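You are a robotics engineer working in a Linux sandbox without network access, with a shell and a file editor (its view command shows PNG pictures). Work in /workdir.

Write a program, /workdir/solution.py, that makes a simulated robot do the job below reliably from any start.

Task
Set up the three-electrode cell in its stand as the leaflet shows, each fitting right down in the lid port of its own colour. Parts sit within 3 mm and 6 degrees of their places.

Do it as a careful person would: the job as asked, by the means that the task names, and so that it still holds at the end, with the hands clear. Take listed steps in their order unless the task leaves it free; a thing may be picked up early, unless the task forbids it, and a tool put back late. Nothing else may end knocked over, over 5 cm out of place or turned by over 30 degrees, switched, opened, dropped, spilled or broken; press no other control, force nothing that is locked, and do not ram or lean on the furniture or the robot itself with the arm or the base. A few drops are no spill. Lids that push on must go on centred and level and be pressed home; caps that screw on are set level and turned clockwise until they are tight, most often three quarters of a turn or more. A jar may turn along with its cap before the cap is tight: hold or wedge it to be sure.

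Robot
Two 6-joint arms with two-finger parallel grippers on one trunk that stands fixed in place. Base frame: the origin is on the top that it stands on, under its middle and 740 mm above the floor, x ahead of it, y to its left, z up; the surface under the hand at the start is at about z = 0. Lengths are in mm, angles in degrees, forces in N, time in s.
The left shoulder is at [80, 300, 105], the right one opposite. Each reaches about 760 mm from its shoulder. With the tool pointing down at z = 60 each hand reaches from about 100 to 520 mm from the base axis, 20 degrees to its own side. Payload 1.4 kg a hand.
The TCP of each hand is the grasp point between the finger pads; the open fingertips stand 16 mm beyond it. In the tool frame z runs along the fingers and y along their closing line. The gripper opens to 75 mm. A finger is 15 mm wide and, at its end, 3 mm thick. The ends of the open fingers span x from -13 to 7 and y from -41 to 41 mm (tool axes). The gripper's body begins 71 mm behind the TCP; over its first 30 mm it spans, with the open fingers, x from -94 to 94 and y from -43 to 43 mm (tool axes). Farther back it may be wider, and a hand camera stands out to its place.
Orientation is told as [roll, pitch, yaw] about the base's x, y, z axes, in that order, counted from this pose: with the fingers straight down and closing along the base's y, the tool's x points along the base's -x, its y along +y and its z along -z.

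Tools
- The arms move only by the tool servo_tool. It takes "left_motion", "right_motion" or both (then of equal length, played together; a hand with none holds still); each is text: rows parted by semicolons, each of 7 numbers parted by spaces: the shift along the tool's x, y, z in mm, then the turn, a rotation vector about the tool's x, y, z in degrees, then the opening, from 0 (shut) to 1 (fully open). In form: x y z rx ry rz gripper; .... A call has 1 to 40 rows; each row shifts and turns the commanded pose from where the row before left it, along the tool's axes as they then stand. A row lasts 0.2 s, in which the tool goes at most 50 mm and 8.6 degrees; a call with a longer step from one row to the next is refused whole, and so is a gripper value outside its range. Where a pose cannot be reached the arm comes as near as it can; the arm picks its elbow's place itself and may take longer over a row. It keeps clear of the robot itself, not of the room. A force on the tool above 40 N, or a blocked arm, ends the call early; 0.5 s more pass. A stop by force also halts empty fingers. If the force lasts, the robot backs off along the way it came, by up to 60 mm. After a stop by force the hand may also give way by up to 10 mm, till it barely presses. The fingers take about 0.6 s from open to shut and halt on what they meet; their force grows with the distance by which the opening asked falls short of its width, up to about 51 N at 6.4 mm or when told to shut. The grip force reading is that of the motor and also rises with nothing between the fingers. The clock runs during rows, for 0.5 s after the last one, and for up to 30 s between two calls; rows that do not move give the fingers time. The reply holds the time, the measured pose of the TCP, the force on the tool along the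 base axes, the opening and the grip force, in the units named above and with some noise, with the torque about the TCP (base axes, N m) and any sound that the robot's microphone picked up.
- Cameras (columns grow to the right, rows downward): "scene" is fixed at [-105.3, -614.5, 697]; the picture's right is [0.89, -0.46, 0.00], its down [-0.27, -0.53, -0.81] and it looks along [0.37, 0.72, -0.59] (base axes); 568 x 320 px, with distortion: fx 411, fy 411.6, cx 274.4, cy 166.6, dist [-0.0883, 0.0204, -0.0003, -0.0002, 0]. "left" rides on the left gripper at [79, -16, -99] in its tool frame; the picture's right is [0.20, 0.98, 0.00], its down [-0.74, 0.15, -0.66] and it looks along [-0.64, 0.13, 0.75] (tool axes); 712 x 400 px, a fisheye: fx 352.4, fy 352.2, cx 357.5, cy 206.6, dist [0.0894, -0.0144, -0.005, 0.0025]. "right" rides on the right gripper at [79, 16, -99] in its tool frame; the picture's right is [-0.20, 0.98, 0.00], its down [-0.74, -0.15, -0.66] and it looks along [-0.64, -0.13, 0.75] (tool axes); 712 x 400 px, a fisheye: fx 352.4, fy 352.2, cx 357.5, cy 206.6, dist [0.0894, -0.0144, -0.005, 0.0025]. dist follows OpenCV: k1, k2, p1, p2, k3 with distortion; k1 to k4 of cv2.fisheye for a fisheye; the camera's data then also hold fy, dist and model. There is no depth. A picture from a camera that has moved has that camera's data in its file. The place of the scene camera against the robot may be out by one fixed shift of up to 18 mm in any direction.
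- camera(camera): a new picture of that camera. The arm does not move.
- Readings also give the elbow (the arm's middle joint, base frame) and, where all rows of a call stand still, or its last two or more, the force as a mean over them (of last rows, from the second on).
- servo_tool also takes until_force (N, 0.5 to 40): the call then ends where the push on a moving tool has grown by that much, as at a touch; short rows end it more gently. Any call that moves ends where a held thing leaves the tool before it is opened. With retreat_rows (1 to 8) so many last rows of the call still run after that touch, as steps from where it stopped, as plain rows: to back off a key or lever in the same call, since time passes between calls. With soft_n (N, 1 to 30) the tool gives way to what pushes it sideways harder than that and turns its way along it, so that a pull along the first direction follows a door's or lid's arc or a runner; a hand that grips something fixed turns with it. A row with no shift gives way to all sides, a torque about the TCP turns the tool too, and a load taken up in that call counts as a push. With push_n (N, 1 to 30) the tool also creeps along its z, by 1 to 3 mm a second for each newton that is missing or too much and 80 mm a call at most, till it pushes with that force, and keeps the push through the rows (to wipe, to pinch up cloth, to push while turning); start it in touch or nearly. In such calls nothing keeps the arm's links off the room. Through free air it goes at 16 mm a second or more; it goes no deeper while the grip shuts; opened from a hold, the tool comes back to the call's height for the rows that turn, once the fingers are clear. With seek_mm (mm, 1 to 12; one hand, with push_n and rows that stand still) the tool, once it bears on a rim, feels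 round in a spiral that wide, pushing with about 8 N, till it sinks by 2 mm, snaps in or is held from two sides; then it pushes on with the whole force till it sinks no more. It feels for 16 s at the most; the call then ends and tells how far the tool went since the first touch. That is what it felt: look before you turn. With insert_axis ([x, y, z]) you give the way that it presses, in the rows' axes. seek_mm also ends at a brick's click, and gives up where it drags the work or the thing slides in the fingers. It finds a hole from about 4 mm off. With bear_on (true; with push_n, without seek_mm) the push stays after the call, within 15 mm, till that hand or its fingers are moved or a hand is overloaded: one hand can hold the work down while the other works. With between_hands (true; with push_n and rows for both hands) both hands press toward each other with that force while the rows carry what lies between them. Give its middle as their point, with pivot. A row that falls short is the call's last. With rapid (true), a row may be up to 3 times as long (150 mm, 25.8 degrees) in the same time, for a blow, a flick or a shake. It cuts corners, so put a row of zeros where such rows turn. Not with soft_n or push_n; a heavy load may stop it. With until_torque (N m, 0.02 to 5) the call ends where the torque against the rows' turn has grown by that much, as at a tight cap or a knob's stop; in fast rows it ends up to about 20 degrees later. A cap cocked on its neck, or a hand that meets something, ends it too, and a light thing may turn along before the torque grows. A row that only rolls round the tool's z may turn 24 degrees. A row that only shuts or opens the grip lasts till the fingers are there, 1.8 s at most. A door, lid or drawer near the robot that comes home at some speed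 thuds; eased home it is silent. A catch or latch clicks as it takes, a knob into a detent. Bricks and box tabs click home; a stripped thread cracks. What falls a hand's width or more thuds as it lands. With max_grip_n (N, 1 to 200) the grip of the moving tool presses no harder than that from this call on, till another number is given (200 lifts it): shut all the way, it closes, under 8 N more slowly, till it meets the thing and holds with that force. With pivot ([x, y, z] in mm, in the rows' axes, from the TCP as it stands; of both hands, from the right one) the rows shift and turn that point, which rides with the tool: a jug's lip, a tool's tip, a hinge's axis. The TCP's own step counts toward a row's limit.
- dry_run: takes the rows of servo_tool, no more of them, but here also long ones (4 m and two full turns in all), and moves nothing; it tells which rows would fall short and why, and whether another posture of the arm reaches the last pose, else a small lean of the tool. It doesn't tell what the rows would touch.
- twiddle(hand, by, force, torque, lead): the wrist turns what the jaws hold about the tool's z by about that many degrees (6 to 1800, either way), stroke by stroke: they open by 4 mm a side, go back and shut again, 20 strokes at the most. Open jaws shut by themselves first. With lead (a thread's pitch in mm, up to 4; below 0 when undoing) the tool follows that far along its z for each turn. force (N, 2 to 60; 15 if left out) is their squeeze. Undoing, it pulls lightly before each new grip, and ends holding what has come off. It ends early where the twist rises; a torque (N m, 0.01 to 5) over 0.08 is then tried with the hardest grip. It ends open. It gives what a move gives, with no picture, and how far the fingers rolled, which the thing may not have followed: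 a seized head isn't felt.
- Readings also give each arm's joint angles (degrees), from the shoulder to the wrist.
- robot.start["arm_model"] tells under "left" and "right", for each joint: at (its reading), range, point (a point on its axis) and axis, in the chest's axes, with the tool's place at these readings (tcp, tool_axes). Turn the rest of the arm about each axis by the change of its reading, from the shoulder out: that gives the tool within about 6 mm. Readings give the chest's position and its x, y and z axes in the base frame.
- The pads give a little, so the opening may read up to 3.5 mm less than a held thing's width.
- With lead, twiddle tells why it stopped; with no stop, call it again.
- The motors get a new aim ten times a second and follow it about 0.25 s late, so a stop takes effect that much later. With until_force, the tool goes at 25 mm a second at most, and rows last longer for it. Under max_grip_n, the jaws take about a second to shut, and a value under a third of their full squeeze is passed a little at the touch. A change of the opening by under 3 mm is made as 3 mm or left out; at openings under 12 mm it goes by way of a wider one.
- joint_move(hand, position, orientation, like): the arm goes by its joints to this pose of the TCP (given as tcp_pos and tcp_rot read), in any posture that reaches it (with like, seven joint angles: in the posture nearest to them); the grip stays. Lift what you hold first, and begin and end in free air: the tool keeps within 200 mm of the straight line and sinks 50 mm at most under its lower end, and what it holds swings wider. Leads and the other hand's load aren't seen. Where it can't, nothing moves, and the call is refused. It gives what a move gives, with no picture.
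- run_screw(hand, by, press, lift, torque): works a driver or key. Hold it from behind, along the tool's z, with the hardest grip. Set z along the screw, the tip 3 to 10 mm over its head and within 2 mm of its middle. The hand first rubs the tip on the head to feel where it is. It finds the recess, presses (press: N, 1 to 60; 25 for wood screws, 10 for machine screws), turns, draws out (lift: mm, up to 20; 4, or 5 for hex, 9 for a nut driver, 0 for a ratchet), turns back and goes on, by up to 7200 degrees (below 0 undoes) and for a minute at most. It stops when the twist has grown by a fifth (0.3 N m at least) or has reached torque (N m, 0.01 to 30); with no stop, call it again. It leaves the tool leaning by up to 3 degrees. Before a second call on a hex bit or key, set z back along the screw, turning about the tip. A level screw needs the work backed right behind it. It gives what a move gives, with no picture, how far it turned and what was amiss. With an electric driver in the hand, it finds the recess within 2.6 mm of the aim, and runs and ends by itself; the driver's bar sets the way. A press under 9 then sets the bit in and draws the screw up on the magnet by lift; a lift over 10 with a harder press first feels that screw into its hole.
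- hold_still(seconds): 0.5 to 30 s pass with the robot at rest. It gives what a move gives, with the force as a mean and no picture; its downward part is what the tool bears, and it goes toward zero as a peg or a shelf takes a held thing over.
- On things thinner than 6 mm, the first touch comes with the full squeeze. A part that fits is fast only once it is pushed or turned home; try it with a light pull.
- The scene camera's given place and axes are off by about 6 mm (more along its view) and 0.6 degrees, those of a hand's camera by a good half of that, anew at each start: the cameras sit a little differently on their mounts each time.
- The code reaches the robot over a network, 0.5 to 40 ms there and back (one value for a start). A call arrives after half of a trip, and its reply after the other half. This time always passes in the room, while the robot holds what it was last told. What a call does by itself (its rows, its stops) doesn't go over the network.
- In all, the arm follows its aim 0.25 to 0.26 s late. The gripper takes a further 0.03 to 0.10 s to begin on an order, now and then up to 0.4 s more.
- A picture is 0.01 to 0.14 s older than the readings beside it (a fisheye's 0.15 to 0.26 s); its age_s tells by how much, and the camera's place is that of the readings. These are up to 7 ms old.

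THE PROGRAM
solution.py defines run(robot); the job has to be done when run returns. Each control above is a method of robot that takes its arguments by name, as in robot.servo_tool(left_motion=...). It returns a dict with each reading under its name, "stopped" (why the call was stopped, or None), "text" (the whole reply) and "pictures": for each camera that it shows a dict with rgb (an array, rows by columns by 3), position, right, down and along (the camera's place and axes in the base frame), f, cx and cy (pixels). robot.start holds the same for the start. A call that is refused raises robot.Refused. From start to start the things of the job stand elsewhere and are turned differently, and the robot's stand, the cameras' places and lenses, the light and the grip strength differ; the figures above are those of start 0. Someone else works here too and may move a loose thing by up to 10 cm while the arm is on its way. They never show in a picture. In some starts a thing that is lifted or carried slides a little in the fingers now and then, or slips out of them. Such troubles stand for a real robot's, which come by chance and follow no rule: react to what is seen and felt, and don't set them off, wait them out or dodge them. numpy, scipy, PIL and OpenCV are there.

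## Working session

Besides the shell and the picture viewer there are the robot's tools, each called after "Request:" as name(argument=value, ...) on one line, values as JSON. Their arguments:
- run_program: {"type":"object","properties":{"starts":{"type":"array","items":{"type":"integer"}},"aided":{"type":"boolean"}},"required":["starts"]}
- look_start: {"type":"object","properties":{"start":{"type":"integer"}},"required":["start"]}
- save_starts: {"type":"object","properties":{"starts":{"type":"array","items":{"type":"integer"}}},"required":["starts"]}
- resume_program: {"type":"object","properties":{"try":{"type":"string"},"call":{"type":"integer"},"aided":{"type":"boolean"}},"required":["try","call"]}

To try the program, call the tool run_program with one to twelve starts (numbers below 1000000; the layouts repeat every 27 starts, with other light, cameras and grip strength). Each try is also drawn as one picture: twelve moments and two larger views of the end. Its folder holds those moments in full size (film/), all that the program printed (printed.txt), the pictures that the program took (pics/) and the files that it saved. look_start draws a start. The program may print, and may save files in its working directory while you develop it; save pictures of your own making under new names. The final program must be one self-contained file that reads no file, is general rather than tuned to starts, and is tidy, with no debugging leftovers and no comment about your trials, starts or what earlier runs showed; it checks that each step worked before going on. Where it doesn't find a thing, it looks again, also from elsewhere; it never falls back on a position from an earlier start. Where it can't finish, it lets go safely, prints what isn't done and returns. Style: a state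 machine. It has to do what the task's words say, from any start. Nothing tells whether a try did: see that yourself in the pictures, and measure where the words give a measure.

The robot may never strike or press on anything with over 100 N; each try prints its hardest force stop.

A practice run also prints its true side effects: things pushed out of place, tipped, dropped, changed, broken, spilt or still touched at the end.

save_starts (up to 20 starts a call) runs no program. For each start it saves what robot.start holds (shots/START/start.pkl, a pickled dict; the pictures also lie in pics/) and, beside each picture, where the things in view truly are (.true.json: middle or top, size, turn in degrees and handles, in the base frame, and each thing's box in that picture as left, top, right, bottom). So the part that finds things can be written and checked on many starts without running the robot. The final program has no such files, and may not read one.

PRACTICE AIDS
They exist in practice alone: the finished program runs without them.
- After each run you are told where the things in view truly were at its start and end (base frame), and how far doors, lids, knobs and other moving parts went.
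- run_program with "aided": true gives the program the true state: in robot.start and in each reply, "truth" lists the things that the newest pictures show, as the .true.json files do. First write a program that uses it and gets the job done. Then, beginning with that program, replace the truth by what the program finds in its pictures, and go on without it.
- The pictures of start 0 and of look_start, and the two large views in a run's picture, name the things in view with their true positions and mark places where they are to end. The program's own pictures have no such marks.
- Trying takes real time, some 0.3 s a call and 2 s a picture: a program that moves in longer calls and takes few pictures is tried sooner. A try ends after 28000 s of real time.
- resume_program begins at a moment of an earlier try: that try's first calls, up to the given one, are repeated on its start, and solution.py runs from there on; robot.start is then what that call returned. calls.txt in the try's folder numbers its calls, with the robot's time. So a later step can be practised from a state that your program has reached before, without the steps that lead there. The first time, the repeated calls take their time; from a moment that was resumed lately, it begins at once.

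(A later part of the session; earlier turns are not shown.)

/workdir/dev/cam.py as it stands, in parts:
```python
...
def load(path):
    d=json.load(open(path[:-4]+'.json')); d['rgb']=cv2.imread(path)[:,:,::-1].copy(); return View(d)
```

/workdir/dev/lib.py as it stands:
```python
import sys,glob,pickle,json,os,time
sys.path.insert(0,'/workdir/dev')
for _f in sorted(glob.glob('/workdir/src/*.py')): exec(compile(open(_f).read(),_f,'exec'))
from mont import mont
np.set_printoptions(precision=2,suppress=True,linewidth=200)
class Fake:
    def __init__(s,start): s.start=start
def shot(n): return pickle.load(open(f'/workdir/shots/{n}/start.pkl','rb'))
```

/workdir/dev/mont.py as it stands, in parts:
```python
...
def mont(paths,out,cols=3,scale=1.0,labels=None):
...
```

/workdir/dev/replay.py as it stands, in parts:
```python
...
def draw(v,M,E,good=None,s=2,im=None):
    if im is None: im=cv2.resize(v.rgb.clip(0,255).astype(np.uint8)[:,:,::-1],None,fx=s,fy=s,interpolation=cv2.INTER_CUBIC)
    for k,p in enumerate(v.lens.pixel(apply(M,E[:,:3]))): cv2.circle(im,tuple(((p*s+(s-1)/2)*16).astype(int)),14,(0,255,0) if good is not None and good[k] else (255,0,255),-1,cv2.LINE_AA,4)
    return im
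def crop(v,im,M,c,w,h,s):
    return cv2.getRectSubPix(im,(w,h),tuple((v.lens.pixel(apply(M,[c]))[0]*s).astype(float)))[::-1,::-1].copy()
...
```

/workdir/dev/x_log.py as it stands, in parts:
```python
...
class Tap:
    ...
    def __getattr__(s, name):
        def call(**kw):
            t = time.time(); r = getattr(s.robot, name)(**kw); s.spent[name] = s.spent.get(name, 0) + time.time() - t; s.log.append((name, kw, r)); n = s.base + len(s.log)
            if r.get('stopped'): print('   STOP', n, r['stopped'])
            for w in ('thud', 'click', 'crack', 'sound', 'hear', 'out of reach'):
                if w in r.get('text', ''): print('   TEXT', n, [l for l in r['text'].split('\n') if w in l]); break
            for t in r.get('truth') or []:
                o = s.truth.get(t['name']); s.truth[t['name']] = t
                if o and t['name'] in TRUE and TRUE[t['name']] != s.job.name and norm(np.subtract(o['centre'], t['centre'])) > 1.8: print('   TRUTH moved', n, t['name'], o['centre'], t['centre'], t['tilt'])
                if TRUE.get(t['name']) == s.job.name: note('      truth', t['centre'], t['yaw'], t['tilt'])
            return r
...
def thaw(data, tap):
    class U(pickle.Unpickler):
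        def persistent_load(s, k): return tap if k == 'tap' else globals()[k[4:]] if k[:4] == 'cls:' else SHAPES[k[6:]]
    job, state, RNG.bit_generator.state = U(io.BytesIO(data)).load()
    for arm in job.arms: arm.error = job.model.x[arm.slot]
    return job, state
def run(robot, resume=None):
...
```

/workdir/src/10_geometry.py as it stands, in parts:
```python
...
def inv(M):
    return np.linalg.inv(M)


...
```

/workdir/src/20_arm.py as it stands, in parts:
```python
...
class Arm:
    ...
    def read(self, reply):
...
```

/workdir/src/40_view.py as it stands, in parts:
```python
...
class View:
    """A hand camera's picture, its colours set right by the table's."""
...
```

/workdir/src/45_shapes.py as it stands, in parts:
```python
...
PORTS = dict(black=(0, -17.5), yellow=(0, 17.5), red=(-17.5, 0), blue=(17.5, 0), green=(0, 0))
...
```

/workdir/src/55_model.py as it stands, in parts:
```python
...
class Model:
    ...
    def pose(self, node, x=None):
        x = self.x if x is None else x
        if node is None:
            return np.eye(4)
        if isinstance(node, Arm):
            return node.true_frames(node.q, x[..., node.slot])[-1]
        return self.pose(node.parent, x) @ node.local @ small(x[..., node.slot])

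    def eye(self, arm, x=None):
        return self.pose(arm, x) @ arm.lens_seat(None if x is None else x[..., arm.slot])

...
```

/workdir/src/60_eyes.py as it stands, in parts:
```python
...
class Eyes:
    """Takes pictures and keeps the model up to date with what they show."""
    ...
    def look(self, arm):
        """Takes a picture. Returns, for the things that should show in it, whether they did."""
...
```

```bash
cd /workdir; cat runs/014_start0/notes.txt
```

```text
0 -- survey None
1       truth [610.0, -310.0, 129.0] -80.0 0
1       truth [610.0, -310.0, 68.0] -80.0 0
1       truth [610.0, -430.0, 73.0] -90.0 0
1       truth [536.0, 200.0, 133.0] -90.0 0
2       truth [536.0, 200.0, 133.0] -90.0 0
2       truth [610.0, -310.0, 129.0] -80.0 0
2       truth [610.0, -310.0, 68.0] -80.0 0
2       truth [610.0, -430.0, 73.0] -90.0 0
3       truth [536.0, 200.0, 133.0] -90.0 0
3       truth [610.0, -310.0, 129.0] -80.0 0
3       truth [610.0, -310.0, 68.0] -80.0 0
3       truth [610.0, -430.0, 73.0] -90.0 0
4       truth [536.0, 200.0, 133.0] -90.0 0
4       truth [610.0, -310.0, 129.0] -80.0 0
4       truth [610.0, -310.0, 68.0] -80.0 0
4       truth [610.0, -430.0, 73.0] -90.0 0
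4    look l sta+ lid+ gre+ red+ blu+ rac+ cel+
5       truth [536.0, 200.0, 133.0] -90.0 0
5       truth [610.0, -310.0, 129.0] -80.0 0
6       truth [536.0, 200.0, 133.0] -90.0 0
6       truth [610.0, -310.0, 129.0] -80.0 0
6    look r sta+ gre+ rac+
7       truth [536.0, 200.0, 133.0] -90.0 0
7       truth [610.0, -310.0, 129.0] -80.0 0
8       truth [536.0, 200.0, 133.0] -90.0 0
8       truth [610.0, -310.0, 129.0] -80.0 0
8    look l sta+ lid+ cel+ lea+
8 -- choose None
8 left tilt 20 rise 46
8 -- approach cell
9       truth [370.0, 338.0, 35.0] 109.0 0
10       truth [370.0, 338.0, 35.0] 109.0 0
10    look l lid+ cel+
11       truth [370.0, 338.0, 35.0] 109.0 0
12       truth [370.0, 338.0, 35.0] 109.0 0
12    look l lid+ cel+
12 -- grasp cell
13       truth [370.0, 338.0, 35.0] 109.0 0
13 grip miss [1.2 0.6 0.5]
14       truth [371.0, 336.0, 35.0] 109.0 0
14 width 56.4 24.7
14 -- lift cell
15       truth [367.0, 336.0, 40.0] 109.0 1
15 force [ 0.4 -0.1 -1.6] [-2.6 -0.4  5.2]
16       truth [371.0, 336.0, 81.0] 109.0 0
17       truth [371.0, 336.0, 81.0] 109.0 0
17    look l lid+ cel+
17 -- carry cell
18       truth [290.0, 168.0, 93.0] 65.0 1
19       truth [290.0, 168.0, 93.0] 65.0 1
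19    look l sta+ cel+
20       truth [290.0, 168.0, 93.0] 65.0 1
21       truth [290.0, 168.0, 93.0] 65.0 1
21    look r sta+ cel+
21 -- align cell
22       truth [292.0, 166.0, 76.0] 64.0 0
23       truth [292.0, 166.0, 76.0] 64.0 0
23    look r sta+ cel+
24       truth [292.0, 166.0, 76.0] 64.0 0
24    look l sta+ cel+
24 offset [ 0.89  0.29 26.8 ] [0.12 0.11 0.14] lean 0.3
25       truth [290.0, 163.0, 94.0] 63.0 1
26       truth [293.0, 166.0, 72.0] 64.0 0
26    stroke [-0.1   0.81 23.17] lean 0.2
27       truth [292.0, 166.0, 93.0] 64.0 1
28       truth [291.0, 166.0, 72.0] 64.0 0
28    stroke [ 0.54 -0.51 22.7 ] lean 0.2
29       truth [292.0, 166.0, 93.0] 64.0 1
30       truth [293.0, 166.0, 74.0] 64.0 0
30    stroke [-0.1   0.58 24.47] lean 0.2
31       truth [292.0, 167.0, 93.0] 64.0 1
32       truth [293.0, 166.0, 74.0] 64.0 1
32    stroke [-0.26  0.71 24.74] lean 0.4
33       truth [293.0, 166.0, 93.0] 64.0 1
34       truth [292.0, 167.0, 73.0] 64.0 0
34    stroke [-0.11 -0.   23.67] lean 0.2
35       truth [292.0, 167.0, 73.0] 64.0 0
35    look r sta+ cel+
35 offset [-0.18  0.06 23.69] [0.29 0.23 0.26] lean 0.2
35 -- insert cell
36       truth [293.0, 166.0, 93.0] 64.0 1
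37       truth [292.0, 167.0, 60.0] 64.0 0
37 entered [-0.2   0.03 10.49] [-0.9 -1.3 -1.8]
38       truth [292.0, 167.0, 60.0] 64.0 0
38    look r sta+
38 seen [-0.24  0.06 10.45] lean 0.2
39       truth [292.0, 167.0, 50.0] 64.0 0
39 down -2.5 [ 0.45 -0.06  0.79] [ 1.9 -0.1  2.5]
39 -- release cell
40       truth [292.0, 167.0, 50.0] 64.0 0
41       truth [292.0, 167.0, 50.0] 64.0 0
42       truth [292.0, 167.0, 50.0] 64.0 0
42 -- check cell
43       truth [292.0, 167.0, 50.0] 64.0 0
43    look l sta+ cel+
44       truth [292.0, 167.0, 50.0] 64.0 0
44    look r sta+ cel+
44 sits [True, True] [-0.03 -0.37  0.42] [0.2  0.19 0.17] lean 0.3
44 -- choose cell
44 left tilt 20 rise 35
44 -- approach lid
45       truth [352.0, 427.0, 10.0] 163.0 0
46       truth [352.0, 427.0, 10.0] 163.0 0
46    look l sta+ lid+
47       truth [352.0, 427.0, 10.0] 163.0 0
48       truth [352.0, 427.0, 10.0] 163.0 0
48    look l lid+
48 -- grasp lid
49       truth [352.0, 427.0, 10.0] 163.0 0
49 grip miss [ 1.  -0.3  2.1]
50       truth [352.0, 427.0, 10.0] 163.0 0
51       truth [352.0, 427.0, 10.0] 163.0 0
51 grip miss [-0.8 -0.   0.7]
52       truth [352.0, 427.0, 10.0] 163.0 0
52 width 58.2 30.8
52 -- lift lid
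53       truth [350.0, 426.0, 17.0] 163.0 1
53 force [ 2.5  3.3 -0.4] [-1.1 -0.6  7.3]
54       truth [352.0, 427.0, 45.0] 163.0 0
55       truth [352.0, 427.0, 45.0] 163.0 0
55    look l sta+ lid+
55 -- carry lid
56       truth [291.0, 168.0, 122.0] -150.0 0
57       truth [291.0, 168.0, 122.0] -150.0 0
57    look l sta+ lid+ cel+
58       truth [291.0, 168.0, 122.0] -150.0 0
59       truth [291.0, 168.0, 122.0] -150.0 0
59    look r sta+ lid- red+ rac+ cel+
59 -- align lid
60       truth [292.0, 167.0, 99.0] -149.0 1
61       truth [292.0, 167.0, 99.0] -149.0 1
61    look r sta+ lid- red+ rac+ cel+
62       truth [292.0, 167.0, 99.0] -149.0 1
62    look l sta- lid+ cel+
62 offset [ 0.02 -0.19 13.19] [0.25 0.24 0.34] lean 0.8
63       truth [293.0, 166.0, 116.0] -149.0 1
64       truth [292.0, 166.0, 100.0] -149.0 1
64    stroke [-0.31 -0.09 13.69] lean 0.7
65       truth [292.0, 166.0, 100.0] -149.0 1
65    look r sta+ lid- red+ rac+ cel+
65 offset [-0.32 -0.08 13.7 ] [0.4  0.43 0.44] lean 0.7
65 -- insert lid
66       truth [289.0, 164.0, 122.0] -150.0 2
67       truth [292.0, 167.0, 87.0] -149.0 1
67 entered [0.17 0.33 1.57] [0.4 0.2 0.3]
68       truth [292.0, 167.0, 87.0] -149.0 1
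68    look r sta+ lid- red+ rac+ cel+
68 seen [0.14 0.36 1.57] lean 0.2
69       truth [292.0, 167.0, 85.0] -149.0 0
69 down -2.5 [-0.21 -0.   -0.84] [ 1.1 -0.7  1.1]
69 -- release lid
70       truth [292.0, 167.0, 85.0] -149.0 0
71       truth [292.0, 167.0, 85.0] -149.0 0
72       truth [292.0, 167.0, 85.0] -149.0 0
72 -- check lid
73       truth [292.0, 167.0, 85.0] -149.0 0
73    look l sta+ lid+ cel+
74       truth [292.0, 167.0, 85.0] -149.0 0
74    look r sta+ lid+ red+ rac+ cel+
74 sits [True, True] [-0.26 -0.01 -1.27] [0.15 0.13 0.14] lean 0.4
74 -- choose lid
74 left tilt 20 rise 62
74 -- approach black
75       truth [137.0, -91.0, 77.0] -93.0 0
76       truth [137.0, -91.0, 77.0] -93.0 0
77       truth [137.0, -91.0, 77.0] -93.0 0
77    look l gre+ blu+ rac+
78       truth [137.0, -91.0, 77.0] -93.0 0
79       truth [137.0, -91.0, 77.0] -93.0 0
79    look l bla+ gre+ red+ blu+ rac+
79 -- grasp black
80       truth [137.0, -91.0, 77.0] -93.0 0
80 grip miss [ 1.2 -0.2  2.6]
81       truth [137.0, -91.0, 77.0] -93.0 0
82       truth [137.0, -91.0, 77.0] -93.0 0
82 grip miss [1.2 0.2 2.2]
83       truth [137.0, -91.0, 77.0] -93.0 0
84       truth [137.0, -91.0, 77.0] -93.0 0
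84 grip miss [0.8 0.3 1.4]
85       truth [137.0, -91.0, 77.0] -92.0 0
85 width 11.0 33.7
85 -- lift black
86       truth [137.0, -91.0, 103.0] -92.0 0
86 force [-0.1  0.2 -0.6] [ 0.2  0.7 26.1]
87       truth [137.0, -91.0, 140.0] -93.0 0
88       truth [137.0, -91.0, 140.0] -93.0 0
88    look l gre+ rac+ bla+
88 -- carry black
89       truth [283.0, 182.0, 136.0] -32.0 1
90       truth [283.0, 182.0, 136.0] -32.0 1
90    look l sta+ lid+ cel+ bla+
91       truth [283.0, 182.0, 136.0] -32.0 1
92       truth [283.0, 182.0, 136.0] -32.0 1
92    look r sta+ lid+ cel+ bla+
92 -- align black
93       truth [285.0, 181.0, 118.0] -33.0 0
94       truth [285.0, 181.0, 118.0] -33.0 0
94    look r sta+ lid+ cel+ bla+
95       truth [285.0, 181.0, 118.0] -33.0 0
95    look l sta+ lid+ cel+ bla+
95 offset [-1.66  1.73 24.64] [0.1  0.1  0.12] lean 0.2
96       truth [281.0, 177.0, 129.0] -34.0 1
97       truth [283.0, 182.0, 115.0] -33.0 0
97    stroke [ 0.21  0.   21.24] lean 0.3
98       truth [283.0, 182.0, 115.0] -33.0 0
98    look r sta+ lid+ cel+ bla+
98 offset [ 0.46 -0.12 21.1 ] [0.25 0.28 0.26] lean 0.2
98 -- insert black
99       truth [283.0, 181.0, 129.0] -33.0 1
100       truth [283.0, 181.0, 102.0] -33.0 0
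100 entered [-0.02 -0.05  8.6 ] [-1.  -0.4 -0.9]
101       truth [283.0, 181.0, 102.0] -33.0 0
101    look r sta+ lid+ cel+ bla-
101 seen [-0.04  0.04  8.64] lean 0.1
102       truth [283.0, 181.0, 94.0] -33.0 0
102 down -2.5 [-0.21  0.09  0.44] [-0.4 -0.6  2.8]
102 -- release black
103       truth [283.0, 181.0, 94.0] -33.0 0
104       truth [283.0, 181.0, 94.0] -33.0 0
105       truth [283.0, 181.0, 94.0] -33.0 0
105 -- check black
106       truth [283.0, 181.0, 94.0] -33.0 0
106    look l sta+ lid+ cel+ bla+
107       truth [283.0, 181.0, 94.0] -33.0 0
107    look r sta+ lid+ cel+ bla+
107 sits [True, True] [-0.22  0.   -0.02] [0.3  0.33 2.99] lean 0.9
107 -- choose black
107 left tilt 28 rise 88
107 -- approach yellow
108       truth [134.0, -171.0, 66.0] -93.0 0
109       truth [134.0, -171.0, 66.0] -93.0 0
110       truth [134.0, -171.0, 66.0] -93.0 0
110    look l 
111       truth [134.0, -171.0, 66.0] -93.0 0
111    TRUTH moved 111 reference electrode [136.0, -131.0, 80.0] [136.0, -133.0, 81.0] 8
112       truth [134.0, -171.0, 66.0] -93.0 0
112    look l blu+ rac+
112 Setback: the rack is not where it was.
112 -- recover yellow
112 todo ['yellow', 'red', 'blue', 'green'] calls 112 pics 38 real 328 cpu 34 {'ser': 234, 'cam': 61}
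```

```bash
cd /workdir; sed -i "s/if TRUE.get(t\['name'\]) == s.job.name: note('      truth'/if name != 'camera' and TRUE.get(t['name'], 0) == s.job.name: note('      truth'/" dev/x_log.py
cat > dev/off.py <<'EOF'
from replay import *
exec(open('/workdir/dev/x_log.py').read())
class Done(BaseException): pass
class Offline:
    def __init__(s, name, call, stop=10**9):
        s.start,(base,s.log),s.snaps=pickle.load(open(glob.glob('/workdir/runs/%s*/log.pkl'%name)[0],'rb')); s.k=call-base; s.base=base; s.stop=stop
    def __getattr__(s,name):
        def call(**kw):
            if s.k+s.base>=s.stop or s.k>=len(s.log): raise Done
            n,k,r=s.log[s.k]; s.k+=1
            if n!=name: print('mismatch',s.k+s.base,n,name); raise Done
            return r
        return call
def job_at(name,call,stop=None):
    """job as it was after call `stop` (just before the next call), replayed from the last snapshot at or before `call`"""
    r=Offline(name,0); c,state,data=[s for s in r.snaps if s[0]<=call][-1]
    r.k=c-r.base; r.stop=call if stop is None else stop
    tap=Tap(r); tap.base=c; tap.job,state=thaw(data,tap); globals()['note']=lambda *w: stop and print(r.k+r.base,*w)
    try: tap.job.run(getattr(tap.job,state))
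    except Done: pass
    return tap.job,r
def show(name,calls,names=None,s=3,size=(500,400),out='/tmp/m.png',cols=3):
    """fits of the pictures taken at these calls"""
    ims=[];labs=[]
    for c in calls:
        j,r=job_at(name,c-1); r.stop=c; side=r.log[r.k][1]['camera']; arm=[a for a in j.arms if a.side==side][0]
        fits=[]; old=Eyes.fit
        def fit(self,view,thing,M,spread):
            f=old(self,view,thing,M,spread); fits.append((view,thing,f)); return f
        Eyes.fit=fit; seen=j.eyes.look(arm); Eyes.fit=old
        v=View(r.log[r.k-1][2]['pictures'][side],arm); im=draw(v,np.eye(4),np.zeros((0,10)),s=s)
        print(c,side[0],' | '.join('%s %.2f n%d sh%.2f su%.0f'%(t.name[:3],f.support,f.count,f.share,f.surprise) for _,t,f in fits if f.count>5))
        for n,f in {t.name:f for _,t,f in fits}.items():
            if hasattr(f,'good'): draw(v,f.M,f.E,f.good,s,im)
        t=j.things[names or j.name]; M=inv(j.model.eye(arm))@j.model.pose(t)
        ims.append(crop(v,im,M,[0,0,0 if t.name in PORTS else 15],*size,s)); labs.append(str(c)+side[0])
    mont(ims,out,cols,1,labs); return j
EOF
cd dev; python3 -c "
from off import *
j=show('014',[59,61,62,101,106,107,110,112,79])
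"; awk '{d=$2-p; p=$2; printf "%s:%.1f ", $1, d}' ../runs/014_start0/calls.txt
```

```text
-- carry lid
59 r sta 0.77 n185 sh0.84 su3 | lid 0.37 n177 sh0.81 su2 | lid 0.36 n177 sh0.81 su0 | red 1.00 n33 sh0.40 su2 | cel 0.62 n241 sh0.79 su1
-- align lid
61 r sta 0.75 n185 sh0.84 su1 | lid 0.37 n176 sh0.80 su1 | lid 0.36 n176 sh0.80 su0 | red 0.97 n30 sh0.31 su0 | cel 0.60 n192 sh0.64 su1
-- align lid
62 l sta 0.51 n147 sh0.63 su0 | sta 0.50 n147 sh0.63 su0 | sta 0.53 n150 sh0.63 su1 | sta 0.51 n146 sh0.63 su0 | lid 0.89 n207 sh0.92 su0 | cel 0.63 n181 sh0.62 su0
-- insert black
entered [-0.02 -0.05  8.6 ] [-1.  -0.4 -0.9]
101 r sta 0.60 n122 sh0.52 su0 | lid 0.98 n200 sh0.90 su3 | red 0.00 n12 sh0.10 suinf | cel 0.54 n110 sh0.38 su0 | bla 0.54 n24 sh0.55 su0 | bla 0.54 n24 sh0.55 su0 | red 0.00 n12 sh0.10 suinf
-- check black
106 l sta 0.63 n126 sh0.53 su1 | lid 0.99 n186 sh0.84 su3 | cel 0.56 n111 sh0.39 su2 | bla 0.75 n20 sh0.49 su0
-- check black
107 r sta 0.57 n121 sh0.52 su1 | lid 0.99 n189 sh0.83 su2 | red 0.00 n11 sh0.11 suinf | cel 0.53 n109 sh0.37 su1 | bla 0.80 n20 sh0.45 su0 | red 0.00 n11 sh0.11 suinf
-- approach yellow
110 l blu 1.00 n32 sh0.19 su1 | yel 1.00 n21 sh0.18 su1 | yel 1.00 n21 sh0.18 su1 | blu 1.00 n32 sh0.19 su1
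-- approach yellow
   TRUTH moved 111 reference electrode [136.0, -131.0, 80.0] [136.0, -133.0, 81.0] 8
112 l blu 0.97 n60 sh0.37 su3 | yel 0.68 n19 sh0.18 su0 | yel 0.68 n19 sh0.18 su1
-- approach black
79 l bla 1.00 n20 sh0.48 su1 | gre 0.99 n68 sh0.54 su5 | red 1.00 n26 sh0.31 su0 | blu 1.00 n47 sh0.34 su4
1:3.6 2:3.2 3:2.7 4:0.1 5:5.0 6:0.0 7:3.7 8:0.0 9:3.1 10:0.1 11:2.1 12:0.0 13:3.5 14:2.9 15:1.9 16:2.6 17:0.0 18:3.9 19:0.0 20:4.6 21:0.1 22:3.0 23:0.1 24:0.2 25:2.6 26:3.0 27:2.3 28:2.9 29:2.4 30:2.9 31:2.4 32:2.9 33:2.4 34:2.9 35:0.0 36:2.5 37:3.8 38:0.0 39:2.9 40:0.9 41:1.6 42:3.1 43:0.0 44:0.4 45:8.7 46:0.1 47:2.0 48:0.0 49:3.3 50:2.4 51:3.1 52:2.7 53:2.0 54:2.5 55:0.0 56:9.7 57:0.0 58:3.1 59:0.1 60:2.9 61:0.1 62:0.3 63:2.1 64:2.8 65:0.0 66:2.7 67:3.5 68:0.0 69:2.2 70:0.9 71:1.6 72:3.1 73:0.0 74:0.3 75:4.9 76:3.5 77:0.1 78:2.0 79:0.0 80:3.2 81:2.4 82:2.7 83:2.4 84:2.7 85:2.5 86:3.0 87:2.5 88:0.0 89:7.3 90:0.1 91:9.3 92:0.0 93:2.8 94:0.1 95:0.3 96:1.9 97:2.8 98:0.0 99:1.9 100:3.2 101:0.0 102:3.0 103:0.9 104:1.5 105:3.2 106:0.0 107:0.2 108:9.0 109:3.7 110:0.0 111:2.0 112:0.1 
```

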